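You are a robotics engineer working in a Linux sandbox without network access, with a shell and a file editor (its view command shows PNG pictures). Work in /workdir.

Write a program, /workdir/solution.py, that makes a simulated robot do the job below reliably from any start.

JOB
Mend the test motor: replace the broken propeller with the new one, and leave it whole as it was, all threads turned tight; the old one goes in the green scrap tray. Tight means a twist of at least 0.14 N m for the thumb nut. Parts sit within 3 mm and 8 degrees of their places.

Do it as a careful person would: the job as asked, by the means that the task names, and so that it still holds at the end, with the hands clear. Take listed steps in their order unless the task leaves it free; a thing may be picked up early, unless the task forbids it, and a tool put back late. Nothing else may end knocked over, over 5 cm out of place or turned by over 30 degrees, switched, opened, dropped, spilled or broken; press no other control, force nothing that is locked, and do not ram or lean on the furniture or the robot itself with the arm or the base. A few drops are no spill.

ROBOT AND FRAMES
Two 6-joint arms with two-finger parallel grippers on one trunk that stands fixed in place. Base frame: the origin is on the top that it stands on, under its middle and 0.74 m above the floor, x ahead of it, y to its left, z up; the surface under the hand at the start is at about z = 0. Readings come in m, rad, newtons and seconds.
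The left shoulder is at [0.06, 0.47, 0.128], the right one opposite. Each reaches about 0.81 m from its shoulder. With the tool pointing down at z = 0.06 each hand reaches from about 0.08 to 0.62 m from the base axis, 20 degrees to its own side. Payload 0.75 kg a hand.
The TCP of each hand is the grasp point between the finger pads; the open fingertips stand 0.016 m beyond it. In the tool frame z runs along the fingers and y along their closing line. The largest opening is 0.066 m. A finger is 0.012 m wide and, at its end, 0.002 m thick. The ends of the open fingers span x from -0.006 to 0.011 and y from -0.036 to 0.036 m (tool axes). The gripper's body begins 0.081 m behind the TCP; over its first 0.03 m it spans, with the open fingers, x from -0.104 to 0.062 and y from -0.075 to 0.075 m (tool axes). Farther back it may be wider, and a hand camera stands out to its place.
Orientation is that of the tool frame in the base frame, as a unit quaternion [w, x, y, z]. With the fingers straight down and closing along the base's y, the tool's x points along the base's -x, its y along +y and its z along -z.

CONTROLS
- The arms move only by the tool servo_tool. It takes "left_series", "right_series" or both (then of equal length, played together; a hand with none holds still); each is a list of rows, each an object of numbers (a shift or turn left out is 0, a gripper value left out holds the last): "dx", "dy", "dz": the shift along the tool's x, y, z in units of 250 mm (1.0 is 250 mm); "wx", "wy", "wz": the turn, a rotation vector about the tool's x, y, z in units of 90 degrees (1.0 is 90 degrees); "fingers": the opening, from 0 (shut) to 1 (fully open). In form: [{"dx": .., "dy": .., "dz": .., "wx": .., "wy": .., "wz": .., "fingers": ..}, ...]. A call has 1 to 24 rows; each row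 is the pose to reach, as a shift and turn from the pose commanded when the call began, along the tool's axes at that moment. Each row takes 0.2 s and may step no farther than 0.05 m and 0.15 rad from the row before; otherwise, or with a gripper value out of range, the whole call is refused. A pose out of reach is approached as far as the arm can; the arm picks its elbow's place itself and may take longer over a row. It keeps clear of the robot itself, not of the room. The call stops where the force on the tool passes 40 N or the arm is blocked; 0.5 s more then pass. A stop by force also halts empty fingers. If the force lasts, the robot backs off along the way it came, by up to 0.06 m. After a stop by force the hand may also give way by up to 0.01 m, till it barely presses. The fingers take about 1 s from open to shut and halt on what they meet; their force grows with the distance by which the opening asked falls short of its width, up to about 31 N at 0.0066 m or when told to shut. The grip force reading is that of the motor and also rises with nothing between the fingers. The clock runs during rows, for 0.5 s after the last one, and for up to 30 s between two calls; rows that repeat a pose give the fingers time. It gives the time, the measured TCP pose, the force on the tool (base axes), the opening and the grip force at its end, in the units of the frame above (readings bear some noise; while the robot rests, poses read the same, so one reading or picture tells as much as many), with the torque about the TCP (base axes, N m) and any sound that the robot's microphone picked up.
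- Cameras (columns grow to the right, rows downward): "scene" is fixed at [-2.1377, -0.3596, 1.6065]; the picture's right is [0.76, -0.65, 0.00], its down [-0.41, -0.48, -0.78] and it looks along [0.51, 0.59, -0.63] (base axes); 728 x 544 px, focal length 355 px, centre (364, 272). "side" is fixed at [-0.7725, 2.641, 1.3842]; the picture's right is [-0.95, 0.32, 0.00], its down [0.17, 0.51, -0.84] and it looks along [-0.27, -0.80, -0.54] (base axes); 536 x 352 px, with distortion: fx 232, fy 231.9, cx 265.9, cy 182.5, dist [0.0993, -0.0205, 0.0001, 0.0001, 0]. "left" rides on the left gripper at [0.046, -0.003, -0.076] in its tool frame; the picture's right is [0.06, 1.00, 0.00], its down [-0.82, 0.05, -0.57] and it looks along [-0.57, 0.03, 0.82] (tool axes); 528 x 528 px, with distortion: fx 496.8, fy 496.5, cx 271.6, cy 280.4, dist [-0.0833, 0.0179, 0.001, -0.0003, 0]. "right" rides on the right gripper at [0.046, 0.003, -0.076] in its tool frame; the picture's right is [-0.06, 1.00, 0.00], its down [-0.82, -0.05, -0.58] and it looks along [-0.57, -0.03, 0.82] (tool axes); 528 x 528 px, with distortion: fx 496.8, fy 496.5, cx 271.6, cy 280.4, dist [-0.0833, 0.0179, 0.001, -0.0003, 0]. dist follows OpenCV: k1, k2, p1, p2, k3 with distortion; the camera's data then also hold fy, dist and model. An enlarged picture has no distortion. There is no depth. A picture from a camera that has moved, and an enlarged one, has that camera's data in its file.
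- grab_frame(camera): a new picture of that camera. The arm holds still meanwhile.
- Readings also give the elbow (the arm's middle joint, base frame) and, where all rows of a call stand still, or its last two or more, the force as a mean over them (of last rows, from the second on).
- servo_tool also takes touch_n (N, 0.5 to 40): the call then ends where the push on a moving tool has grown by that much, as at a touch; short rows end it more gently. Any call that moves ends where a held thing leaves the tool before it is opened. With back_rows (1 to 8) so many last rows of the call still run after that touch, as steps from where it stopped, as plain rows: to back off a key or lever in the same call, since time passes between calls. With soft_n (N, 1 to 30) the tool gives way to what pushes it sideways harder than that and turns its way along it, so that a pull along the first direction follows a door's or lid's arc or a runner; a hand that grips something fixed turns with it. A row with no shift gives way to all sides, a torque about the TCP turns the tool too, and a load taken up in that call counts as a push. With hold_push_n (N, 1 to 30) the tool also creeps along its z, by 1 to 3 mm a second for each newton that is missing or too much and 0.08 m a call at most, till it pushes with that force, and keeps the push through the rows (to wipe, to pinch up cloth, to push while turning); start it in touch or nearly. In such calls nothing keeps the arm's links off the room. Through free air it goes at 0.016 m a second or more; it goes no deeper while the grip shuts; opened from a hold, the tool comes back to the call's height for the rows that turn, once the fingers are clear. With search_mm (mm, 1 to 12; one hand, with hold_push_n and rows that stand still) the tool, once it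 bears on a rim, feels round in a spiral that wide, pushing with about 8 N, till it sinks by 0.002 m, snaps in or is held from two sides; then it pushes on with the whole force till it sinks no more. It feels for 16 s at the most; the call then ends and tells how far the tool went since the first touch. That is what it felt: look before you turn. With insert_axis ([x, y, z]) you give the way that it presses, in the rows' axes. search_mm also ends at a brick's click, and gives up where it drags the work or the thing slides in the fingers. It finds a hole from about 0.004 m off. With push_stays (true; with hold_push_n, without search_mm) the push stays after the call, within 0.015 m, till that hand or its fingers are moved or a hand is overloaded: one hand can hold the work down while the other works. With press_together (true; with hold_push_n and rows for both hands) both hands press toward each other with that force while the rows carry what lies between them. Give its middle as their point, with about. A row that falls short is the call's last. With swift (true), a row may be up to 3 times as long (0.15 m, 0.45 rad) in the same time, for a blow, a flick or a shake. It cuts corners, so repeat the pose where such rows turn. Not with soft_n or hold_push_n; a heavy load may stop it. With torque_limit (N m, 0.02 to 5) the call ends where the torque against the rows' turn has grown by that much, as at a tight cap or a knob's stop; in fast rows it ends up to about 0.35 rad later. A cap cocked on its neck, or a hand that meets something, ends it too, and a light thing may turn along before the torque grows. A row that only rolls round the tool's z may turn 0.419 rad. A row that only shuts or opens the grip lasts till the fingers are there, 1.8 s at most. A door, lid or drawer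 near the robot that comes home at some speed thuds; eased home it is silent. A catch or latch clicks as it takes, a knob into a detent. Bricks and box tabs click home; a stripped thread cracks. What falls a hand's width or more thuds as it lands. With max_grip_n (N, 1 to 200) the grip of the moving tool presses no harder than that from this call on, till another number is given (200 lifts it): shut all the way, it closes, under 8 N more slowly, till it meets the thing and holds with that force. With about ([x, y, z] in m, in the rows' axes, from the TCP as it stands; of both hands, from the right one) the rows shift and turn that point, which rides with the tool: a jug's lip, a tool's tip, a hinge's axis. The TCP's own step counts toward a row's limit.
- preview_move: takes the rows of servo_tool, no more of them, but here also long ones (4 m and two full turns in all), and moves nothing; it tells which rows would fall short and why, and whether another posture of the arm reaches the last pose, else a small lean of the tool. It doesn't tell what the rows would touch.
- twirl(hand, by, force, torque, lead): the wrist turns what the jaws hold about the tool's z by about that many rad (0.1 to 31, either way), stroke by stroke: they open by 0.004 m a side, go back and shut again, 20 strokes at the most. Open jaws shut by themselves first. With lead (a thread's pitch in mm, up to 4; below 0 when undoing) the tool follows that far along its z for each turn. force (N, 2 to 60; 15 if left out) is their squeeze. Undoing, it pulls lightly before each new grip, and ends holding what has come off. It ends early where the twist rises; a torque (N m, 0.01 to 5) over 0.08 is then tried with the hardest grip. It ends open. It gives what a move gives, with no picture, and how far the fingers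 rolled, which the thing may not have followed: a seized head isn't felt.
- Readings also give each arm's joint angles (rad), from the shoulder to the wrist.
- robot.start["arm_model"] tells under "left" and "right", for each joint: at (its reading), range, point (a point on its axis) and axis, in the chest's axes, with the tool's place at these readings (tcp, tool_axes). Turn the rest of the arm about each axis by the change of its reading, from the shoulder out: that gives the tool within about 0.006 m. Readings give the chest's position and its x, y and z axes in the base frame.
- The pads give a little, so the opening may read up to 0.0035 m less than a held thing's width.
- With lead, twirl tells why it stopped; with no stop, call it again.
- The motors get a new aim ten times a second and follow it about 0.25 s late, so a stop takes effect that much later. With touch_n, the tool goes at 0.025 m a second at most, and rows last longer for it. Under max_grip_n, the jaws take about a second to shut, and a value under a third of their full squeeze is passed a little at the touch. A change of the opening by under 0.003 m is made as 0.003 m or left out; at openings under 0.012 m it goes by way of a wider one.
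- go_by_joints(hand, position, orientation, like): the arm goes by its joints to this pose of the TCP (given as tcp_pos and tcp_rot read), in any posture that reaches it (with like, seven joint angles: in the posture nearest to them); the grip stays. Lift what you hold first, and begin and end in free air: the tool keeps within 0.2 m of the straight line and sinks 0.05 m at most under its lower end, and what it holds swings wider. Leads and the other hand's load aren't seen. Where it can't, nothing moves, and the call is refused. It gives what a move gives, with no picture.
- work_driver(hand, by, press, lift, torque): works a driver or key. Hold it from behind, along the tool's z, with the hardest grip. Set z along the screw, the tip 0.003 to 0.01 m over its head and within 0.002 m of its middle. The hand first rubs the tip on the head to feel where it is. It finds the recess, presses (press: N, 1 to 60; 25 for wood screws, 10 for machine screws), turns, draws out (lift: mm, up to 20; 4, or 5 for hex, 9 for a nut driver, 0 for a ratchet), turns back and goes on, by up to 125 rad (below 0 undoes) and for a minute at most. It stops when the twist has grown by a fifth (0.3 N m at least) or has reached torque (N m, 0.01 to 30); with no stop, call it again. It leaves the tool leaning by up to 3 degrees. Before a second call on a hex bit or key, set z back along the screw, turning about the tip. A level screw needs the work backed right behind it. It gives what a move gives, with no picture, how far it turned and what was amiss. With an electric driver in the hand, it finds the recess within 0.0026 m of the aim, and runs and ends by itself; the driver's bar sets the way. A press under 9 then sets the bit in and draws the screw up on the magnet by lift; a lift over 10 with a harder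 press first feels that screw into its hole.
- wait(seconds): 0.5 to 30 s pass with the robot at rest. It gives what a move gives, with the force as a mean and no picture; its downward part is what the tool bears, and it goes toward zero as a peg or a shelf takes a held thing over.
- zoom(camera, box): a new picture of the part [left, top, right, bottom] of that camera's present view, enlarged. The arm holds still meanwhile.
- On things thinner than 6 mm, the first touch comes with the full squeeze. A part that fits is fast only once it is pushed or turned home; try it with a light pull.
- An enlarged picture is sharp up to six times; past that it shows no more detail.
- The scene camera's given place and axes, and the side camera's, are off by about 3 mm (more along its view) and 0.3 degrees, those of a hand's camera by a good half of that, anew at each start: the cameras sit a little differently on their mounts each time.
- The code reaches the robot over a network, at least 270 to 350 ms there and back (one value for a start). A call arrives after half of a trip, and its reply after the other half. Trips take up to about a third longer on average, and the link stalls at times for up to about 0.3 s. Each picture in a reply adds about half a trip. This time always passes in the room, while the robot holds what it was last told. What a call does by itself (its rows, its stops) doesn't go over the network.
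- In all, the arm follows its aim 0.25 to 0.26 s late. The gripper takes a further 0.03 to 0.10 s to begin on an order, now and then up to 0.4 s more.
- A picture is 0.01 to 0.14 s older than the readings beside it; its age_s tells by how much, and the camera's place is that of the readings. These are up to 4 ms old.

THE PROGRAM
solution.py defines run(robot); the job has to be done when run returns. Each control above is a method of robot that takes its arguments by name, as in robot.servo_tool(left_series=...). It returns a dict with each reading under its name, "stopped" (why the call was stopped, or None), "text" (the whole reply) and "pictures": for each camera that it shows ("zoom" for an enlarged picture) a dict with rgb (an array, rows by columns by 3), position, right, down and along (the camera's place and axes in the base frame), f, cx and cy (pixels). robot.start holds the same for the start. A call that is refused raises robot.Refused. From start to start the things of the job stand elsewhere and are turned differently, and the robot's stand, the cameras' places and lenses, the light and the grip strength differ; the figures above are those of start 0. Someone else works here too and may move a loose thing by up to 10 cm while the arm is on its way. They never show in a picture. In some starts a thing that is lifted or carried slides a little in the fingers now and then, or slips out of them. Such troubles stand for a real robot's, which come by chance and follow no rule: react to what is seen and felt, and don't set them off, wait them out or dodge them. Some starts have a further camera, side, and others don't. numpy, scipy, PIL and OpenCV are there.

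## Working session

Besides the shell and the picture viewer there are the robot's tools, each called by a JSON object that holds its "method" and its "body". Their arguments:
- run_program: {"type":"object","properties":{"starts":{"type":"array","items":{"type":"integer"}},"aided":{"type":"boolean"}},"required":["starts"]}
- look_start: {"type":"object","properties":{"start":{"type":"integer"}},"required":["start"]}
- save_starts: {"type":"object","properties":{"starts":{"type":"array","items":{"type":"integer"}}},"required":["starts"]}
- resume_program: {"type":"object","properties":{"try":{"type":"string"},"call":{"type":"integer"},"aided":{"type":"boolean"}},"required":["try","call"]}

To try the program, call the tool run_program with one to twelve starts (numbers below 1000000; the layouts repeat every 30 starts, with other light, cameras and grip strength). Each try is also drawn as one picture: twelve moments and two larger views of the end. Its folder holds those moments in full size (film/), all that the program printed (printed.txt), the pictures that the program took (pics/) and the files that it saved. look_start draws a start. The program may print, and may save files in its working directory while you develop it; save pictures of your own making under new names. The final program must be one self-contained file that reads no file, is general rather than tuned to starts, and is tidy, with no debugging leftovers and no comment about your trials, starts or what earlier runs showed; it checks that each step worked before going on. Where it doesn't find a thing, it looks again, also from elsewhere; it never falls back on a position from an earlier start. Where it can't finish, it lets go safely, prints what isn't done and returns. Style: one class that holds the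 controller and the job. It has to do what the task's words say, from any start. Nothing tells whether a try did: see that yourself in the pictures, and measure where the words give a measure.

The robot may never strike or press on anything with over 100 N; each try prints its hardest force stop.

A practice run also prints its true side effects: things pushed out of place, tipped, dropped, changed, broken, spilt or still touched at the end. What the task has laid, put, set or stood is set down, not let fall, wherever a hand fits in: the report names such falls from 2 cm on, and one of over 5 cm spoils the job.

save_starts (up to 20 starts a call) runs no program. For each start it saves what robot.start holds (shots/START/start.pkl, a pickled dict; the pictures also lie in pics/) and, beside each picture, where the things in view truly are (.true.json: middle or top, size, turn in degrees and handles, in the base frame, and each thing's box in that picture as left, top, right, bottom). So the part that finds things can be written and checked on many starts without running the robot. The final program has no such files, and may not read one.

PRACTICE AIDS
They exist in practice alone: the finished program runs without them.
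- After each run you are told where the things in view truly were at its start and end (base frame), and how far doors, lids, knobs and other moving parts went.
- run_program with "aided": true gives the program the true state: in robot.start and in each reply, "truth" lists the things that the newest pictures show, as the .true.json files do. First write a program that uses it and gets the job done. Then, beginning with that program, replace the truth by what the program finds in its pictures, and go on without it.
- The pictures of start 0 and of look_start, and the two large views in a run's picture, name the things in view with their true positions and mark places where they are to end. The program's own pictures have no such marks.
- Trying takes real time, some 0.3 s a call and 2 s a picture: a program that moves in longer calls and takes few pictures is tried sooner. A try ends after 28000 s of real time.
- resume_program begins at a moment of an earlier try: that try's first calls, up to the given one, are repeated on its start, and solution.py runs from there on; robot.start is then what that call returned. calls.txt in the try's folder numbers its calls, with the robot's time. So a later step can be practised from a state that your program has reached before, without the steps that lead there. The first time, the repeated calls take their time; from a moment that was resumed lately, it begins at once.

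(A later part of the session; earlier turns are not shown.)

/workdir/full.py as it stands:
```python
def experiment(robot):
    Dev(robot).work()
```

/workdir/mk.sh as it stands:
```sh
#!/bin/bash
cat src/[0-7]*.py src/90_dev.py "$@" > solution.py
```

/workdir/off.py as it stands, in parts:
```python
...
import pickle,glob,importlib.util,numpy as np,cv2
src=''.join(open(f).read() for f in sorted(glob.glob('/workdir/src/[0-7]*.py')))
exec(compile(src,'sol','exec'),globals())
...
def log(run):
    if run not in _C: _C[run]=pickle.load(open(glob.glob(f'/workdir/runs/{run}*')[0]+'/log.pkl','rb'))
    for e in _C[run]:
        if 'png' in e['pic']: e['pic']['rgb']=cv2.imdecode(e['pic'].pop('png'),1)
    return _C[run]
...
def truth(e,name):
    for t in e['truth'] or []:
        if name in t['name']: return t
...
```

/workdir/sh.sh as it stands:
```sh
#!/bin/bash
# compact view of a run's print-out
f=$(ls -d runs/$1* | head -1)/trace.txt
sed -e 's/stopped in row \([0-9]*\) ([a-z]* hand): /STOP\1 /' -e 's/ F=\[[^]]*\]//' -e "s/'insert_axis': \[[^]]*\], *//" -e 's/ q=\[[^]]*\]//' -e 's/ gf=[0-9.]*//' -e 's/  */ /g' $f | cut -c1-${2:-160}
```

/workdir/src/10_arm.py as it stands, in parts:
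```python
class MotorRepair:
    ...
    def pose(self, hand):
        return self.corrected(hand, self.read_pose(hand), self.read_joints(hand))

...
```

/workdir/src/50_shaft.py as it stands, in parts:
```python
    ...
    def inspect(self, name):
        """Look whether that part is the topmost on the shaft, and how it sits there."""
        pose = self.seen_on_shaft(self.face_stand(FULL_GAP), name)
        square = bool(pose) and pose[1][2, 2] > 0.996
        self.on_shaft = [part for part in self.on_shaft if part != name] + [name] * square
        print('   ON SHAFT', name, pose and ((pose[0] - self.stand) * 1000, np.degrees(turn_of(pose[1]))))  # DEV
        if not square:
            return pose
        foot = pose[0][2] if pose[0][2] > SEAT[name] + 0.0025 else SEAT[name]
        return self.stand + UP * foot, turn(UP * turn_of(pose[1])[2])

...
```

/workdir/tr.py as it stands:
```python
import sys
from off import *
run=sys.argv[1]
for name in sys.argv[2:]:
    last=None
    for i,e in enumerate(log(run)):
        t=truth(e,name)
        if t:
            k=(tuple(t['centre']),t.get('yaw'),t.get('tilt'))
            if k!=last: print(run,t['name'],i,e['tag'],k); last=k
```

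{"method": "run_program", "body": {"starts": [1,4,5,6,7,12,14,15], "aided": true}}

```text
start 1: the program ran to its end; ended at 23 s after 11 calls; force stops 0; side effects: none; picture: runs/036_start1/film.png
truly, at the start (base frame, m): new propeller middle [0.267, -0.337, 0.03], turned -21.0 degrees; spinner cone middle [0.34, -0.14, 0.154], turned -90.0 degrees; broken propeller middle [0.34, -0.133, 0.119], turned -90.0 degrees; radio bay middle [0.37, 0.47, 0.041], turned -90.0 degrees; peg block middle [0.267, -0.337, 0.016], turned -21.0 degrees; clamp bar middle [0.21, 0.39, 0.022], turned -90.0 degrees; small parts board middle [0.21, 0.472, 0.012], turned -90.0 degrees; motor test stand middle [0.34, -0.14, 0.079], turned -90.0 degrees; leaflet middle [0.584, 0.47, 0.133], turned -90.0 degrees; standard servo middle [0.32, 0.685, 0.022], turned -93.0 degrees; receiver pack middle [0.27, 0.26, 0.015], turned -86.0 degrees; standard servo middle [0.23, 0.685, 0.022], turned -86.0 degrees; leaflet middle [0.559, -0.158, 0.133], turned -90.0 degrees; standard servo middle [0.41, 0.685, 0.022], turned -88.0 degrees; radio receiver middle [0.39, 0.26, 0.01], turned -93.0 degrees
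truly, at the end (base frame, m): drive plate middle [0.34, -0.14, 0.111], turned -90.0 degrees; new propeller middle [0.267, -0.337, 0.03], turned -21.0 degrees; spinner cone middle [0.34, -0.14, 0.154], turned -90.0 degrees; broken propeller middle [0.34, -0.133, 0.119], turned -90.0 degrees; motor test stand middle [0.34, -0.14, 0.079], turned -90.0 degrees; clamp bar middle [0.21, 0.39, 0.022], turned -90.0 degrees; receiver pack middle [0.27, 0.26, 0.015], turned -86.0 degrees; peg block middle [0.267, -0.337, 0.016], turned -21.0 degrees; leaflet middle [0.559, -0.158, 0.133], turned -90.0 degrees; green scrap tray middle [0.3, 0.09, 0.018], turned -90.0 degrees; small parts board middle [0.21, 0.472, 0.012], turned -90.0 degrees; radio receiver middle [0.39, 0.26, 0.01], turned -93.0 degrees; radio bay middle [0.37, 0.47, 0.041], turned -90.0 degrees; leaflet middle [0.584, 0.47, 0.133], turned -90.0 degrees; standard servo middle [0.23, 0.685, 0.022], turned -86.0 degrees; standard servo middle [0.32, 0.685, 0.022], turned -93.0 degrees
!inspect:1242 < strip:1434 < attempt:1489 < work:1511 TypeError: can't multiply sequence by non-int of type 'numpy.bool'

start 4: the program ran to its end; ended at 24 s after 11 calls; force stops 0; side effects: none; picture: runs/036_start4/film.png
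truly, at the start (base frame, m): drive plate middle [0.39, -0.04, 0.111], turned -90.0 degrees; new propeller middle [0.436, -0.25, 0.03], turned -17.0 degrees; spinner cone middle [0.39, -0.04, 0.154], turned -90.0 degrees; broken propeller middle [0.39, -0.033, 0.119], turned -90.0 degrees; scrap top [0.35, 0.19, 0.004], turned -90.0 degrees; green scrap tray middle [0.35, 0.19, 0.018], turned -90.0 degrees; motor test stand middle [0.39, -0.04, 0.079], turned -90.0 degrees; peg block middle [0.436, -0.25, 0.016], turned -17.0 degrees; receiver pack middle [0.32, 0.36, 0.015], turned -86.0 degrees; leaflet middle [0.636, 0.028, 0.133], turned -91.0 degrees
truly, at the end (base frame, m): drive plate middle [0.39, -0.04, 0.111], turned -90.0 degrees; spinner cone middle [0.39, -0.04, 0.154], turned -90.0 degrees; broken propeller middle [0.39, -0.033, 0.119], turned -90.0 degrees; scrap top [0.35, 0.19, 0.004], turned -90.0 degrees; motor test stand middle [0.39, -0.04, 0.079], turned -90.0 degrees; receiver pack middle [0.32, 0.36, 0.015], turned -86.0 degrees; green scrap tray middle [0.35, 0.19, 0.018], turned -90.0 degrees; peg block middle [0.436, -0.25, 0.016], turned -17.0 degrees; leaflet middle [0.636, 0.028, 0.133], turned -91.0 degrees; small parts board middle [0.26, 0.572, 0.012], turned -90.0 degrees; radio bay middle [0.42, 0.57, 0.041], turned -90.0 degrees
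!inspect:1242 < strip:1434 < attempt:1489 < work:1511 TypeError: can't multiply sequence by non-int of type 'numpy.bool'

start 5: the program ran to its end; ended at 24 s after 11 calls; force stops 0; side effects: none; picture: runs/036_start5/film.png
truly, at the start (base frame, m): drive plate middle [0.39, -0.04, 0.111], turned -90.0 degrees; new propeller middle [0.253, -0.251, 0.03], turned -2.0 degrees; spinner cone middle [0.39, -0.04, 0.154], turned -90.0 degrees; broken propeller middle [0.39, -0.033, 0.119], turned -90.0 degrees; scrap top [0.35, 0.19, 0.004], turned -90.0 degrees; peg block middle [0.253, -0.251, 0.016], turned -2.0 degrees; green scrap tray middle [0.35, 0.19, 0.018], turned -90.0 degrees; motor test stand middle [0.39, -0.04, 0.079], turned -90.0 degrees; receiver pack middle [0.32, 0.36, 0.015], turned -86.0 degrees; leaflet middle [0.614, -0.016, 0.133], turned -88.0 degrees; radio receiver middle [0.44, 0.36, 0.01], turned -93.0 degrees
truly, at the end (base frame, m): drive plate middle [0.39, -0.04, 0.111], turned -90.0 degrees; spinner cone middle [0.39, -0.04, 0.154], turned -90.0 degrees; broken propeller middle [0.39, -0.033, 0.119], turned -90.0 degrees; scrap top [0.35, 0.19, 0.004], turned -90.0 degrees; motor test stand middle [0.39, -0.04, 0.079], turned -90.0 degrees; receiver pack middle [0.32, 0.36, 0.015], turned -86.0 degrees; leaflet middle [0.614, -0.016, 0.133], turned -88.0 degrees; peg block middle [0.253, -0.251, 0.016], turned -2.0 degrees; green scrap tray middle [0.35, 0.19, 0.018], turned -90.0 degrees; clamp bar middle [0.26, 0.49, 0.022], turned -90.0 degrees; radio receiver middle [0.44, 0.36, 0.01], turned -93.0 degrees; small parts board middle [0.26, 0.573, 0.012], turned -90.0 degrees; radio bay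 middle [0.42, 0.57, 0.041], turned -90.0 degrees
!inspect:1242 < strip:1434 < attempt:1489 < work:1511 TypeError: can't multiply sequence by non-int of type 'numpy.bool'

start 6: the program ran to its end; ended at 22 s after 11 calls; force stops 0; side effects: none; picture: runs/036_start6/film.png
truly, at the start (base frame, m): new propeller middle [0.3, -0.197, 0.03], turned 11.0 degrees; spinner cone middle [0.39, -0.04, 0.154], turned -90.0 degrees; broken propeller middle [0.39, -0.033, 0.119], turned -90.0 degrees; scrap top [0.35, 0.19, 0.004], turned -90.0 degrees; peg block middle [0.3, -0.197, 0.016], turned 11.0 degrees; green scrap tray middle [0.35, 0.19, 0.018], turned -90.0 degrees; motor test stand middle [0.39, -0.04, 0.079], turned -90.0 degrees; receiver pack middle [0.32, 0.36, 0.015], turned -86.0 degrees; leaflet middle [0.635, -0.051, 0.133], turned -92.0 degrees; radio receiver middle [0.44, 0.36, 0.01], turned -93.0 degrees
truly, at the end (base frame, m): drive plate middle [0.39, -0.04, 0.111], turned -90.0 degrees; new propeller middle [0.3, -0.197, 0.03], turned 11.0 degrees; spinner cone middle [0.39, -0.04, 0.154], turned -90.0 degrees; broken propeller middle [0.39, -0.033, 0.119], turned -90.0 degrees; scrap top [0.35, 0.19, 0.004], turned -90.0 degrees; motor test stand middle [0.39, -0.04, 0.079], turned -90.0 degrees; peg block middle [0.3, -0.197, 0.016], turned 11.0 degrees; receiver pack middle [0.32, 0.36, 0.015], turned -86.0 degrees; green scrap tray middle [0.35, 0.19, 0.018], turned -90.0 degrees; clamp bar middle [0.26, 0.49, 0.022], turned -90.0 degrees; leaflet middle [0.635, -0.051, 0.133], turned -92.0 degrees; radio receiver middle [0.44, 0.36, 0.01], turned -93.0 degrees; small parts board middle [0.26, 0.573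, 0.012], turned -90.0 degrees; radio bay middle [0.42, 0.57, 0.041], turned -90.0 degrees
!inspect:1242 < strip:1434 < attempt:1489 < work:1511 TypeError: can't multiply sequence by non-int of type 'numpy.bool'

start 7: the program ran to its end; ended at 23 s after 11 calls; force stops 0; side effects: none; picture: runs/036_start7/film.png
truly, at the start (base frame, m): drive plate middle [0.39, -0.04, 0.111], turned -90.0 degrees; new propeller middle [0.322, -0.276, 0.03], turned 24.0 degrees; spinner cone middle [0.39, -0.04, 0.154], turned -90.0 degrees; broken propeller middle [0.39, -0.033, 0.119], turned -90.0 degrees; scrap top [0.35, 0.19, 0.004], turned -90.0 degrees; peg block middle [0.322, -0.276, 0.016], turned 24.0 degrees; green scrap tray middle [0.35, 0.19, 0.018], turned -90.0 degrees; motor test stand middle [0.39, -0.04, 0.079], turned -90.0 degrees; receiver pack middle [0.32, 0.36, 0.015], turned -86.0 degrees; leaflet middle [0.622, -0.069, 0.133], turned -94.0 degrees; radio receiver middle [0.44, 0.36, 0.01], turned -93.0 degrees
truly, at the end (base frame, m): drive plate middle [0.39, -0.04, 0.111], turned -90.0 degrees; new propeller middle [0.322, -0.276, 0.03], turned 24.0 degrees; spinner cone middle [0.39, -0.04, 0.154], turned -90.0 degrees; broken propeller middle [0.39, -0.033, 0.119], turned -90.0 degrees; scrap top [0.35, 0.19, 0.004], turned -90.0 degrees; motor test stand middle [0.39, -0.04, 0.079], turned -90.0 degrees; receiver pack middle [0.32, 0.36, 0.015], turned -86.0 degrees; leaflet middle [0.622, -0.069, 0.133], turned -94.0 degrees; green scrap tray middle [0.35, 0.19, 0.018], turned -90.0 degrees; clamp bar middle [0.26, 0.49, 0.022], turned -90.0 degrees; peg block middle [0.322, -0.276, 0.016], turned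 24.0 degrees; radio receiver middle [0.44, 0.36, 0.01], turned -93.0 degrees; small parts board middle [0.26, 0.572, 0.012], turned -90.0 degrees; radio bay middle [0.42, 0.57, 0.041], turned -90.0 degrees
!inspect:1242 < strip:1434 < attempt:1489 < work:1511 TypeError: can't multiply sequence by non-int of type 'numpy.bool'

start 12: the program ran to its end; ended at 23 s after 11 calls; force stops 0; side effects: none; picture: runs/036_start12/film.png
truly, at the start (base frame, m): drive plate middle [0.39, -0.04, 0.111], turned -90.0 degrees; new propeller middle [0.275, -0.222, 0.03], turned -13.0 degrees; spinner cone middle [0.39, -0.04, 0.154], turned -90.0 degrees; broken propeller middle [0.39, -0.033, 0.119], turned -90.0 degrees; scrap top [0.35, 0.19, 0.004], turned -90.0 degrees; peg block middle [0.275, -0.222, 0.016], turned -13.0 degrees; motor test stand middle [0.39, -0.04, 0.079], turned -90.0 degrees; green scrap tray middle [0.35, 0.19, 0.018], turned -90.0 degrees; leaflet middle [0.607, -0.117, 0.133], turned -85.0 degrees; receiver pack middle [0.32, 0.36, 0.015], turned -86.0 degrees; radio receiver middle [0.44, 0.36, 0.01], turned -93.0 degrees
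truly, at the end (base frame, m): drive plate middle [0.39, -0.04, 0.111], turned -90.0 degrees; new propeller middle [0.275, -0.222, 0.03], turned -13.0 degrees; spinner cone middle [0.39, -0.04, 0.154], turned -90.0 degrees; broken propeller middle [0.39, -0.033, 0.119], turned -90.0 degrees; scrap top [0.35, 0.19, 0.004], turned -90.0 degrees; motor test stand middle [0.39, -0.04, 0.079], turned -90.0 degrees; peg block middle [0.275, -0.222, 0.016], turned -13.0 degrees; receiver pack middle [0.32, 0.36, 0.015], turned -86.0 degrees; leaflet middle [0.607, -0.117, 0.133], turned -85.0 degrees; green scrap tray middle [0.35, 0.19, 0.018], turned -90.0 degrees; clamp bar middle [0.26, 0.49, 0.022], turned -90.0 degrees; radio receiver middle [0.44, 0.36, 0.01], turned -93.0 degrees; small parts board middle [0.26, 0.572, 0.012], turned -90.0 degrees; radio bay middle [0.42, 0.57, 0.041], turned -90.0 degrees
!inspect:1242 < strip:1434 < attempt:1489 < work:1511 TypeError: can't multiply sequence by non-int of type 'numpy.bool'

start 14: the program ran to its end; ended at 23 s after 11 calls; force stops 0; side effects: none; picture: runs/036_start14/film.png
truly, at the start (base frame, m): new propeller middle [0.305, -0.228, 0.03], turned -12.0 degrees; spinner cone middle [0.39, -0.04, 0.154], turned -90.0 degrees; broken propeller middle [0.39, -0.033, 0.119], turned -90.0 degrees; scrap top [0.35, 0.19, 0.004], turned -90.0 degrees; peg block middle [0.305, -0.228, 0.016], turned -12.0 degrees; motor test stand middle [0.39, -0.04, 0.079], turned -90.0 degrees; green scrap tray middle [0.35, 0.19, 0.018], turned -90.0 degrees; leaflet middle [0.623, -0.099, 0.133], turned -94.0 degrees; receiver pack middle [0.32, 0.36, 0.015], turned -86.0 degrees; radio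 receiver middle [0.44, 0.36, 0.01], turned -93.0 degrees
truly, at the end (base frame, m): drive plate middle [0.39, -0.04, 0.111], turned -90.0 degrees; spinner cone middle [0.39, -0.04, 0.154], turned -90.0 degrees; broken propeller middle [0.39, -0.033, 0.119], turned -90.0 degrees; scrap top [0.35, 0.19, 0.004], turned -90.0 degrees; motor test stand middle [0.39, -0.04, 0.079], turned -90.0 degrees; peg block middle [0.305, -0.228, 0.016], turned -12.0 degrees; receiver pack middle [0.32, 0.36, 0.015], turned -86.0 degrees; green scrap tray middle [0.35, 0.19, 0.018], turned -90.0 degrees; leaflet middle [0.623, -0.099, 0.133], turned -94.0 degrees; clamp bar middle [0.26, 0.49, 0.022], turned -90.0 degrees; radio receiver middle [0.44, 0.36, 0.01], turned -93.0 degrees; small parts board middle [0.26, 0.572, 0.012], turned -90.0 degrees; radio bay middle [0.42, 0.57, 0.041], turned -90.0 degrees
!inspect:1242 < strip:1434 < attempt:1489 < work:1511 TypeError: can't multiply sequence by non-int of type 'numpy.bool'

start 15: the program ran to its end; ended at 22 s after 11 calls; force stops 0; side effects: none; picture: runs/036_start15/film.png
truly, at the start (base frame, m): drive plate middle [0.39, -0.04, 0.111], turned -90.0 degrees; new propeller middle [0.321, -0.23, 0.03], turned 38.0 degrees; spinner cone middle [0.39, -0.04, 0.154], turned -90.0 degrees; broken propeller middle [0.39, -0.033, 0.119], turned -90.0 degrees; scrap top [0.35, 0.19, 0.004], turned -90.0 degrees; green scrap tray middle [0.35, 0.19, 0.018], turned -90.0 degrees; motor test stand middle [0.39, -0.04, 0.079], turned -90.0 degrees; peg block middle [0.321, -0.23, 0.016], turned 38.0 degrees; receiver pack middle [0.32, 0.36, 0.015], turned -86.0 degrees; leaflet middle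 [0.631, 0.068, 0.133], turned -86.0 degrees; radio receiver middle [0.44, 0.36, 0.01], turned -93.0 degrees
truly, at the end (base frame, m): drive plate middle [0.39, -0.04, 0.111], turned -90.0 degrees; new propeller middle [0.321, -0.23, 0.03], turned 38.0 degrees; spinner cone middle [0.39, -0.04, 0.154], turned -90.0 degrees; broken propeller middle [0.39, -0.033, 0.119], turned -90.0 degrees; scrap top [0.35, 0.19, 0.004], turned -90.0 degrees; motor test stand middle [0.39, -0.04, 0.079], turned -90.0 degrees; peg block middle [0.321, -0.23, 0.016], turned 38.0 degrees; receiver pack middle [0.32, 0.36, 0.015], turned -86.0 degrees; clamp bar middle [0.26, 0.49, 0.022], turned -90.0 degrees; green scrap tray middle [0.35, 0.19, 0.018], turned -90.0 degrees; leaflet middle [0.631, 0.068, 0.133], turned -86.0 degrees; radio receiver middle [0.44, 0.36, 0.01], turned -93.0 degrees; small parts board middle [0.26, 0.573, 0.012], turned -90.0 degrees; radio bay middle [0.42, 0.57, 0.041], turned -90.0 degrees
!inspect:1242 < strip:1434 < attempt:1489 < work:1511 TypeError: can't multiply sequence by non-int of type 'numpy.bool'
```

```bash
cd /workdir; cat > /tmp/ed.py <<'EOF'
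import sys; sys.path.insert(0,'/workdir'); from sub import sub
sub('50_shaft.py','''square = bool(pose) and pose[1][2, 2] > 0.996''','''square = bool(pose and pose[1][2, 2] > 0.996)''')
EOF
python3 /tmp/ed.py; ./mk.sh full.py; rm -rf runs/036*
```

```text
(no output)
```

{"method": "run_program", "body": {"starts": [1], "aided": true}}

```text
start 1: the program ran to its end; ended at 623 s after 268 calls; force stops 0; side effects: none; picture: runs/037_start1/film.png
truly, at the start (base frame, m): new propeller middle [0.267, -0.337, 0.03], turned -21.0 degrees; spinner cone middle [0.34, -0.14, 0.154], turned -90.0 degrees; broken propeller middle [0.34, -0.133, 0.119], turned -90.0 degrees; radio bay middle [0.37, 0.47, 0.041], turned -90.0 degrees; peg block middle [0.267, -0.337, 0.016], turned -21.0 degrees; clamp bar middle [0.21, 0.39, 0.022], turned -90.0 degrees; small parts board middle [0.21, 0.472, 0.012], turned -90.0 degrees; motor test stand middle [0.34, -0.14, 0.079], turned -90.0 degrees; leaflet middle [0.584, 0.47, 0.133], turned -90.0 degrees; standard servo middle [0.32, 0.685, 0.022], turned -93.0 degrees; receiver pack middle [0.27, 0.26, 0.015], turned -86.0 degrees; standard servo middle [0.23, 0.685, 0.022], turned -86.0 degrees; leaflet middle [0.559, -0.158, 0.133], turned -90.0 degrees; standard servo middle [0.41, 0.685, 0.022], turned -88.0 degrees; radio receiver middle [0.39, 0.26, 0.01], turned -93.0 degrees
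truly, at the end (base frame, m): drive plate middle [0.338, -0.139, 0.111], turned -88.0 degrees; new propeller middle [0.338, -0.139, 0.119], turned -88.0 degrees; spinner cone middle [0.338, -0.139, 0.154], turned -89.0 degrees; broken propeller middle [0.295, 0.091, 0.01], turned 0.0 degrees; scrap top [0.3, 0.09, 0.004], turned -90.0 degrees; motor test stand middle [0.338, -0.139, 0.079], turned -89.0 degrees; clamp bar middle [0.21, 0.39, 0.022], turned -90.0 degrees; peg block middle [0.265, -0.338, 0.016], turned -21.0 degrees; receiver pack middle [0.27, 0.26, 0.015], turned -86.0 degrees; small parts board middle [0.21, 0.472, 0.012], turned -90.0 degrees; radio bay middle [0.37, 0.47, 0.041], turned -90.0 degrees; leaflet middle [0.559, -0.158, 0.133], turned -90.0 degrees; green scrap tray middle [0.3, 0.09, 0.018], turned -90.0 degrees; leaflet middle [0.584, 0.47, 0.133], turned -90.0 degrees; standard servo middle [0.23, 0.685, 0.022], turned -86.0 degrees; standard servo middle [0.32, 0.685, 0.022], turned -93.0 degrees
The motor is mended.
```

{"method": "run_program", "body": {"starts": [4,5,6,7,12,14,15,17], "aided": true}}

```text
start 4: the program ran to its end; ended at 631 s after 276 calls; force stops 0; side effects: none; picture: runs/038_start4/film.png
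truly, at the start (base frame, m): drive plate middle [0.39, -0.04, 0.111], turned -90.0 degrees; new propeller middle [0.436, -0.25, 0.03], turned -17.0 degrees; spinner cone middle [0.39, -0.04, 0.154], turned -90.0 degrees; broken propeller middle [0.39, -0.033, 0.119], turned -90.0 degrees; scrap top [0.35, 0.19, 0.004], turned -90.0 degrees; green scrap tray middle [0.35, 0.19, 0.018], turned -90.0 degrees; motor test stand middle [0.39, -0.04, 0.079], turned -90.0 degrees; peg block middle [0.436, -0.25, 0.016], turned -17.0 degrees; receiver pack middle [0.32, 0.36, 0.015], turned -86.0 degrees; leaflet middle [0.636, 0.028, 0.133], turned -91.0 degrees
truly, at the end (base frame, m): spinner cone middle [0.39, -0.04, 0.154], turned -85.0 degrees; broken propeller middle [0.343, 0.188, 0.01], turned -1.0 degrees; scrap top [0.35, 0.19, 0.004], turned -90.0 degrees; receiver pack middle [0.32, 0.36, 0.015], turned -86.0 degrees; peg block middle [0.435, -0.251, 0.016], turned -17.0 degrees; green scrap tray middle [0.35, 0.19, 0.018], turned -90.0 degrees; motor test stand middle [0.39, -0.04, 0.079], turned -90.0 degrees; small parts board middle [0.26, 0.572, 0.012], turned -90.0 degrees; radio bay middle [0.42, 0.57, 0.041], turned -90.0 degrees
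The motor is mended.

start 5: the program ran to its end; ended at 629 s after 285 calls; force stops 0; side effects: none; picture: runs/038_start5/film.png
truly, at the start (base frame, m): drive plate middle [0.39, -0.04, 0.111], turned -90.0 degrees; new propeller middle [0.253, -0.251, 0.03], turned -2.0 degrees; spinner cone middle [0.39, -0.04, 0.154], turned -90.0 degrees; broken propeller middle [0.39, -0.033, 0.119], turned -90.0 degrees; scrap top [0.35, 0.19, 0.004], turned -90.0 degrees; peg block middle [0.253, -0.251, 0.016], turned -2.0 degrees; green scrap tray middle [0.35, 0.19, 0.018], turned -90.0 degrees; motor test stand middle [0.39, -0.04, 0.079], turned -90.0 degrees; receiver pack middle [0.32, 0.36, 0.015], turned -86.0 degrees; leaflet middle [0.614, -0.016, 0.133], turned -88.0 degrees; radio receiver middle [0.44, 0.36, 0.01], turned -93.0 degrees
truly, at the end (base frame, m): spinner cone middle [0.39, -0.04, 0.154], turned -91.0 degrees; broken propeller middle [0.342, 0.192, 0.01], turned 0.0 degrees; scrap top [0.35, 0.19, 0.004], turned -90.0 degrees; peg block middle [0.252, -0.251, 0.016], turned -2.0 degrees; receiver pack middle [0.32, 0.36, 0.015], turned -86.0 degrees; clamp bar middle [0.26, 0.49, 0.022], turned -90.0 degrees; green scrap tray middle [0.35, 0.19, 0.018], turned -90.0 degrees; motor test stand middle [0.39, -0.04, 0.079], turned -90.0 degrees; radio receiver middle [0.44, 0.36, 0.01], turned -93.0 degrees; small parts board middle [0.26, 0.573, 0.012], turned -90.0 degrees; radio bay middle [0.42, 0.57, 0.041], turned -90.0 degrees; leaflet middle [0.614, -0.016, 0.133], turned -88.0 degrees
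The motor is mended.

start 6: the program ran to its end; ended at 732 s after 327 calls; force stops 0; side effects: none; picture: runs/038_start6/film.png
truly, at the start (base frame, m): new propeller middle [0.3, -0.197, 0.03], turned 11.0 degrees; spinner cone middle [0.39, -0.04, 0.154], turned -90.0 degrees; broken propeller middle [0.39, -0.033, 0.119], turned -90.0 degrees; scrap top [0.35, 0.19, 0.004], turned -90.0 degrees; peg block middle [0.3, -0.197, 0.016], turned 11.0 degrees; green scrap tray middle [0.35, 0.19, 0.018], turned -90.0 degrees; motor test stand middle [0.39, -0.04, 0.079], turned -90.0 degrees; receiver pack middle [0.32, 0.36, 0.015], turned -86.0 degrees; leaflet middle [0.635, -0.051, 0.133], turned -92.0 degrees; radio receiver middle [0.44, 0.36, 0.01], turned -93.0 degrees
truly, at the end (base frame, m): new propeller middle [0.39, -0.041, 0.119], turned -90.0 degrees; spinner cone middle [0.39, -0.04, 0.154], turned -89.0 degrees; broken propeller middle [0.344, 0.19, 0.01], turned 0.0 degrees; scrap top [0.35, 0.19, 0.004], turned -90.0 degrees; peg block middle [0.3, -0.198, 0.016], turned 11.0 degrees; receiver pack middle [0.32, 0.36, 0.015], turned -86.0 degrees; clamp bar middle [0.26, 0.49, 0.022], turned -90.0 degrees; green scrap tray middle [0.35, 0.19, 0.018], turned -90.0 degrees; motor test stand middle [0.39, -0.04, 0.079], turned -90.0 degrees; radio receiver middle [0.44, 0.36, 0.01], turned -93.0 degrees; small parts board middle [0.26, 0.573, 0.012], turned -90.0 degrees; radio bay middle [0.42, 0.57, 0.041], turned -90.0 degrees; leaflet middle [0.635, -0.051, 0.133], turned -92.0 degrees
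Trouble: the right hand was stopped on its way (stopped in row 1 (right hand): the held thing left the tool; the commanded pose is now the measured one).
Trouble: the right hand was stopped on its way (stopped in row 6 (right hand): the held thing left the tool; the commanded pose is now the measured one).
The motor is mended.

start 7: the program ran to its end; ended at 646 s after 286 calls; force stops 0; side effects: none; picture: runs/038_start7/film.png
truly, at the start (base frame, m): drive plate middle [0.39, -0.04, 0.111], turned -90.0 degrees; new propeller middle [0.322, -0.276, 0.03], turned 24.0 degrees; spinner cone middle [0.39, -0.04, 0.154], turned -90.0 degrees; broken propeller middle [0.39, -0.033, 0.119], turned -90.0 degrees; scrap top [0.35, 0.19, 0.004], turned -90.0 degrees; peg block middle [0.322, -0.276, 0.016], turned 24.0 degrees; green scrap tray middle [0.35, 0.19, 0.018], turned -90.0 degrees; motor test stand middle [0.39, -0.04, 0.079], turned -90.0 degrees; receiver pack middle [0.32, 0.36, 0.015], turned -86.0 degrees; leaflet middle [0.622, -0.069, 0.133], turned -94.0 degrees; radio receiver middle [0.44, 0.36, 0.01], turned -93.0 degrees
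truly, at the end (base frame, m): new propeller middle [0.39, -0.04, 0.119], turned -89.0 degrees; spinner cone middle [0.39, -0.04, 0.154], turned -75.0 degrees; broken propeller middle [0.345, 0.189, 0.01], turned 1.0 degrees; scrap top [0.35, 0.19, 0.004], turned -90.0 degrees; peg block middle [0.321, -0.278, 0.016], turned 24.0 degrees; receiver pack middle [0.32, 0.36, 0.015], turned -86.0 degrees; clamp bar middle [0.26, 0.49, 0.022], turned -90.0 degrees; motor test stand middle [0.39, -0.04, 0.079], turned -90.0 degrees; green scrap tray middle [0.35, 0.19, 0.018], turned -90.0 degrees; radio receiver middle [0.44, 0.36, 0.01], turned -93.0 degrees; small parts board middle [0.26, 0.572, 0.012], turned -90.0 degrees; radio bay middle [0.42, 0.57, 0.041], turned -90.0 degrees; leaflet middle [0.622, -0.069, 0.133], turned -94.0 degrees
The motor is mended.

start 12: the program ran to its end; ended at 610 s after 281 calls; force stops 0; side effects: none; picture: runs/038_start12/film.png
truly, at the start (base frame, m): drive plate middle [0.39, -0.04, 0.111], turned -90.0 degrees; new propeller middle [0.275, -0.222, 0.03], turned -13.0 degrees; spinner cone middle [0.39, -0.04, 0.154], turned -90.0 degrees; broken propeller middle [0.39, -0.033, 0.119], turned -90.0 degrees; scrap top [0.35, 0.19, 0.004], turned -90.0 degrees; peg block middle [0.275, -0.222, 0.016], turned -13.0 degrees; motor test stand middle [0.39, -0.04, 0.079], turned -90.0 degrees; green scrap tray middle [0.35, 0.19, 0.018], turned -90.0 degrees; leaflet middle [0.607, -0.117, 0.133], turned -85.0 degrees; receiver pack middle [0.32, 0.36, 0.015], turned -86.0 degrees; radio receiver middle [0.44, 0.36, 0.01], turned -93.0 degrees
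truly, at the end (base frame, m): new propeller middle [0.39, -0.04, 0.119], turned -90.0 degrees; spinner cone middle [0.39, -0.04, 0.154], turned -89.0 degrees; broken propeller middle [0.346, 0.194, 0.01], turned 0.0 degrees; scrap top [0.35, 0.19, 0.004], turned -90.0 degrees; peg block middle [0.275, -0.222, 0.016], turned -13.0 degrees; receiver pack middle [0.32, 0.36, 0.015], turned -86.0 degrees; clamp bar middle [0.26, 0.49, 0.022], turned -90.0 degrees; green scrap tray middle [0.35, 0.19, 0.018], turned -90.0 degrees; motor test stand middle [0.39, -0.04, 0.079], turned -90.0 degrees; radio receiver middle [0.44, 0.36, 0.01], turned -93.0 degrees; small parts board middle [0.26, 0.572, 0.012], turned -90.0 degrees; leaflet middle [0.607, -0.117, 0.133], turned -85.0 degrees; radio bay middle [0.42, 0.57, 0.041], turned -90.0 degrees
The motor is mended.

start 14: the program ran to its end; ended at 621 s after 277 calls; force stops 0; side effects: none; picture: runs/038_start14/film.png
truly, at the start (base frame, m): new propeller middle [0.305, -0.228, 0.03], turned -12.0 degrees; spinner cone middle [0.39, -0.04, 0.154], turned -90.0 degrees; broken propeller middle [0.39, -0.033, 0.119], turned -90.0 degrees; scrap top [0.35, 0.19, 0.004], turned -90.0 degrees; peg block middle [0.305, -0.228, 0.016], turned -12.0 degrees; motor test stand middle [0.39, -0.04, 0.079], turned -90.0 degrees; green scrap tray middle [0.35, 0.19, 0.018], turned -90.0 degrees; leaflet middle [0.623, -0.099, 0.133], turned -94.0 degrees; receiver pack middle [0.32, 0.36, 0.015], turned -86.0 degrees; radio receiver middle [0.44, 0.36, 0.01], turned -93.0 degrees
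truly, at the end (base frame, m): new propeller middle [0.391, -0.041, 0.119], turned -90.0 degrees; spinner cone middle [0.39, -0.04, 0.154], turned -17.0 degrees; broken propeller middle [0.345, 0.191, 0.01], turned 0.0 degrees; scrap top [0.35, 0.19, 0.004], turned -90.0 degrees; peg block middle [0.305, -0.228, 0.016], turned -12.0 degrees; receiver pack middle [0.32, 0.36, 0.015], turned -86.0 degrees; clamp bar middle [0.26, 0.49, 0.022], turned -90.0 degrees; green scrap tray middle [0.35, 0.19, 0.018], turned -90.0 degrees; motor test stand middle [0.39, -0.04, 0.079], turned -90.0 degrees; small parts board middle [0.26, 0.572, 0.012], turned -90.0 degrees; leaflet middle [0.623, -0.099, 0.133], turned -94.0 degrees; radio bay middle [0.42, 0.57, 0.041], turned -90.0 degrees
The motor is mended.

start 15: the program ran to its end; ended at 765 s after 330 calls; force stops 0; side effects: none; picture: runs/038_start15/film.png
truly, at the start (base frame, m): drive plate middle [0.39, -0.04, 0.111], turned -90.0 degrees; new propeller middle [0.321, -0.23, 0.03], turned 38.0 degrees; spinner cone middle [0.39, -0.04, 0.154], turned -90.0 degrees; broken propeller middle [0.39, -0.033, 0.119], turned -90.0 degrees; scrap top [0.35, 0.19, 0.004], turned -90.0 degrees; green scrap tray middle [0.35, 0.19, 0.018], turned -90.0 degrees; motor test stand middle [0.39, -0.04, 0.079], turned -90.0 degrees; peg block middle [0.321, -0.23, 0.016], turned 38.0 degrees; receiver pack middle [0.32, 0.36, 0.015], turned -86.0 degrees; leaflet middle [0.631, 0.068, 0.133], turned -86.0 degrees; radio receiver middle [0.44, 0.36, 0.01], turned -93.0 degrees
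truly, at the end (base frame, m): new propeller middle [0.39, -0.042, 0.119], turned -90.0 degrees; spinner cone middle [0.39, -0.042, 0.154], turned -86.0 degrees; broken propeller middle [0.344, 0.192, 0.01], turned 0.0 degrees; scrap top [0.35, 0.19, 0.004], turned -90.0 degrees; peg block middle [0.321, -0.231, 0.016], turned 38.0 degrees; receiver pack middle [0.32, 0.36, 0.015], turned -86.0 degrees; clamp bar middle [0.26, 0.49, 0.022], turned -90.0 degrees; green scrap tray middle [0.35, 0.19, 0.018], turned -90.0 degrees; motor test stand middle [0.39, -0.042, 0.079], turned -91.0 degrees; radio receiver middle [0.44, 0.36, 0.01], turned -93.0 degrees; small parts board middle [0.26, 0.573, 0.012], turned -90.0 degrees; radio bay middle [0.42, 0.57, 0.041], turned -90.0 degrees
The motor is mended.

start 17: the program ran to its end; ended at 507 s after 206 calls; force stops 0; side effects: none; picture: runs/038_start17/film.png
truly, at the start (base frame, m): drive plate middle [0.39, -0.04, 0.111], turned -90.0 degrees; new propeller middle [0.373, -0.297, 0.03], turned -9.0 degrees; spinner cone middle [0.39, -0.04, 0.154], turned -90.0 degrees; broken propeller middle [0.39, -0.033, 0.119], turned -90.0 degrees; scrap top [0.35, 0.19, 0.004], turned -90.0 degrees; green scrap tray middle [0.35, 0.19, 0.018], turned -90.0 degrees; motor test stand middle [0.39, -0.04, 0.079], turned -90.0 degrees; peg block middle [0.373, -0.297, 0.016], turned -9.0 degrees; leaflet middle [0.614, -0.123, 0.133], turned -87.0 degrees; receiver pack middle [0.32, 0.36, 0.015], turned -86.0 degrees; radio receiver middle [0.44, 0.36, 0.01], turned -93.0 degrees
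truly, at the end (base frame, m): new propeller middle [0.373, -0.297, 0.03], turned -9.0 degrees; spinner cone middle [0.239, -0.064, 0.026], turned -90.0 degrees; broken propeller middle [0.392, -0.035, 0.119], turned -92.0 degrees; scrap top [0.35, 0.19, 0.004], turned -90.0 degrees; peg block middle [0.373, -0.297, 0.016], turned -9.0 degrees; receiver pack middle [0.32, 0.36, 0.015], turned -86.0 degrees; clamp bar middle [0.26, 0.49, 0.022], turned -90.0 degrees; green scrap tray middle [0.35, 0.19, 0.018], turned -90.0 degrees; motor test stand middle [0.391, -0.041, 0.079], turned -92.0 degrees; radio receiver middle [0.44, 0.36, 0.01], turned -93.0 degrees; small parts board middle [0.26, 0.573, 0.012], turned -90.0 degrees; leaflet middle [0.614, -0.123, 0.133], turned -87.0 degrees; radio bay middle [0.42, 0.57, 0.041], turned -90.0 degrees
Trouble: the right hand was stopped on its way (stopped in row 7 (right hand): the held thing left the tool; the commanded pose is now the measured one).
Trouble: the right hand fell short of [0.12 0.09 0.17].
Trouble: the thumb nut is nowhere to be seen.
Trouble: the thumb nut is nowhere to be seen.
Trouble: the right hand fell short of [0.12 0.09 0.17].
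Not done: taking off the thumb nut, taking off the washer, taking off the broken propeller, scrapping the broken propeller, fitting the new propeller, fitting the washer, fitting the thumb nut, fitting the spinner cone.
```

```bash
cd /workdir; ./sh.sh 038_start17 170 | awk '/held thing left/ && !f {f=1} f' | head -60; python3 tr.py 038_start17 'thumb nut' | tail -12
```

```text
#63 [145] servo r13 p=[-162.7 -19.4 221.1] r=[ 0.5 0.1 34.2] Tz=0.01 gap=0.0 j7=0.635 heard: thud | STOP7 the held thing left the tool; the commanded pose is now the meas
Trouble: the right hand was stopped on its way (STOP7 the held thing left the tool; the commanded pose is now the measured one).
#64 [146] servo r2 p=[-162.6 -19.1 220.9] r=[ 0.6 -0. 34.2] Tz=0.03 gap=16.1 j7=0.635 
#65 [149] servo r7 p=[-48.8 -0.9 199. ] r=[-0.2 0.3 0. ] Tz=0.07 gap=66.0 j7=1.037 
#66 look 19
 track 113 115 [ 1.53 -2.5 0.88 0.21 0.7 0.11]
 fit_part nut 0 41
 fit_part nut 0 48
 fit_part nut 3 48
 fit_part nut 3 48
 fit_part nut 8 62
 fit_part nut 4 66
 ON SHAFT nut None
#67 [153] servo r11 p=[-191.8 -21.1 199.9] r=[-0.1 10.9 -0.2] Tz=-0.02 gap=66.0 j7=1.234 
#68 look 20
 step 0.065
 find_part nut 17 72 way 0 -38 -99
#69 [156] servo r6 p=[-124.9 -17.1 203.9] r=[0.5 0.2 0.2] Tz=0.0 gap=66.0 j7=1.164 
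#70 look 21
#71 [160] servo r11 p=[-261. -19.4 195. ] r=[-0.5 22.3 -0.1] Tz=-0.06 gap=66.0 j7=1.288 
#72 look 22
 step 0.049
 find_part nut 12 72 way 0 -48 -99
#73 [165] servo r14 p=[-233.2 -160.8 175.8] r=[ 0.4 0.4 -0.2] Tz=-0.09 gap=66.0 j7=1.3 
#74 look 23
#75 [171] servo r18 p=[-191.8 122.7 128.2] r=[ 0.9 11.1 -0.1] Tz=0.03 gap=66.0 j7=1.379 
#76 look 24
 step 0.324
 find_part nut 26 72 way 0 -2 -99
#77 [176] servo r15 p=[-125.1 -160.9 202.4] r=[-0. 0.8 -0.1] Tz=-0.03 gap=66.0 j7=0.983 
#78 look 25
#79 [182] servo r16 p=[-162.8 124. 130.2] r=[ 1. -0.8 0.1] Tz=0.0 gap=66.0 j7=1.33 
#80 look 26
 step 0.08
 find_part nut 8 44 way 0 -31 -99
#81 [188] servo r21 p=[-263.8 -163.7 205.7] r=[-0.2 22.9 -0. ] Tz=-0.07 gap=66.0 j7=1.124 
#82 look 27
#83 [194] servo r22 p=[-161.2 106.2 173.6] r=[ 1.3 -0.4 -0.3] Tz=0.04 gap=66.0 j7=1.325 
#84 [196] servo r4 p=[-261.2 118.7 140.4] r=[-2.3 23.9 -0.8] Tz=0.08 gap=66.0 j7=1.508 
Trouble: the right hand fell short of [0.12 0.09 0.17].
#85 [200] servo r15 p=[-49.1 -2.8 200.2] r=[ 0.5 0.9 -0.5] Tz=-0.02 gap=66.0 j7=1.049 
#86 look 28
 track 110 114 [ 0.02 -0.01 -0.3 -0.05 -0.01 -0.06]
 fit_part nut 0 41
 fit_part nut 0 48
 fit_part nut 3 48
 fit_part nut 3 48
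 fit_part nut 8 63
 fit_part nut 8 67
 ON SHAFT nut None
#87 [204] servo r11 p=[-192.2 -21. 204.9] r=[ 0.6 10.5 0.1] Tz=-0.09 gap=66.0 j7=1.227 
#88 look 29
 step 0.044
 find_part nut 21 72 way 0 -30 -99
#89 [207] servo r6 p=[-124.6 -19.3 202.5] r=[0.1 0.3 0.3] Tz=-0.04 gap=66.0 j7=1.159 
#90 look 30
#91 [211] servo r11 p=[-263. -19. 196.5] r=[-0.1 22.2 0. ] Tz=-0.02 gap=66.0 j7=1.288 
#92 look 31
 step 0.06
 find_part nut 13 72 way 0 -46 -99
038_start17 thumb nut 7 20 ((0.39, -0.04, 0.138), -90.0, 0)
038_start17 thumb nut 12 37 ((0.391, -0.041, 0.139), -147.0, 0)
038_start17 thumb nut 13 40 ((0.391, -0.041, 0.141), 176.0, 0)
038_start17 thumb nut 14 44 ((0.391, -0.041, 0.142), 140.0, 0)
038_start17 thumb nut 15 47 ((0.391, -0.041, 0.143), 104.0, 0)
038_start17 thumb nut 16 50 ((0.391, -0.041, 0.144), 68.0, 0)
038_start17 thumb nut 17 53 ((0.391, -0.041, 0.145), 32.0, 0)
038_start17 thumb nut 18 58 ((0.391, -0.042, 0.146), -5.0, 0)
038_start17 thumb nut 20 68 ((0.291, 0.011, 0.013), -131.0, 90)
```

```bash
cd /workdir; cat showlog.py; python3 showlog.py 038_start17 3 1 20 22 24; python3 - <<'EOF'
from off import *
for i in (20,24): print(truth(log('038_start17')[i],'thumb nut'))
EOF
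```

```text
import sys
from off import *
run=sys.argv[1]; cols=int(sys.argv[2]); sc=float(sys.argv[3]); L=log(run)
idx=[int(a) for a in sys.argv[4:]] or range(len(L)); ims=[]
for i in idx:
    im=cv2.resize(L[i]['pic']['rgb'][:,:,::-1],None,fx=sc,fy=sc,interpolation=cv2.INTER_AREA if sc<1 else cv2.INTER_CUBIC).copy()
    cv2.putText(im,f"{i} #{L[i].get('tag','')}",(4,16),0,0.5,(0,255,255),1); ims.append(im)
tile(ims,cols)
{'name': 'thumb nut', 'centre': [0.291, 0.011, 0.013], 'size': [0.027, 0.026, 0.012], 'yaw': -131.0, 'tilt': 90, 'foot_top_z': [0.0, 0.026]}
{'name': 'thumb nut', 'centre': [0.291, 0.011, 0.013], 'size': [0.027, 0.026, 0.012], 'yaw': -131.0, 'tilt': 90, 'foot_top_z': [0.0, 0.026]}
```

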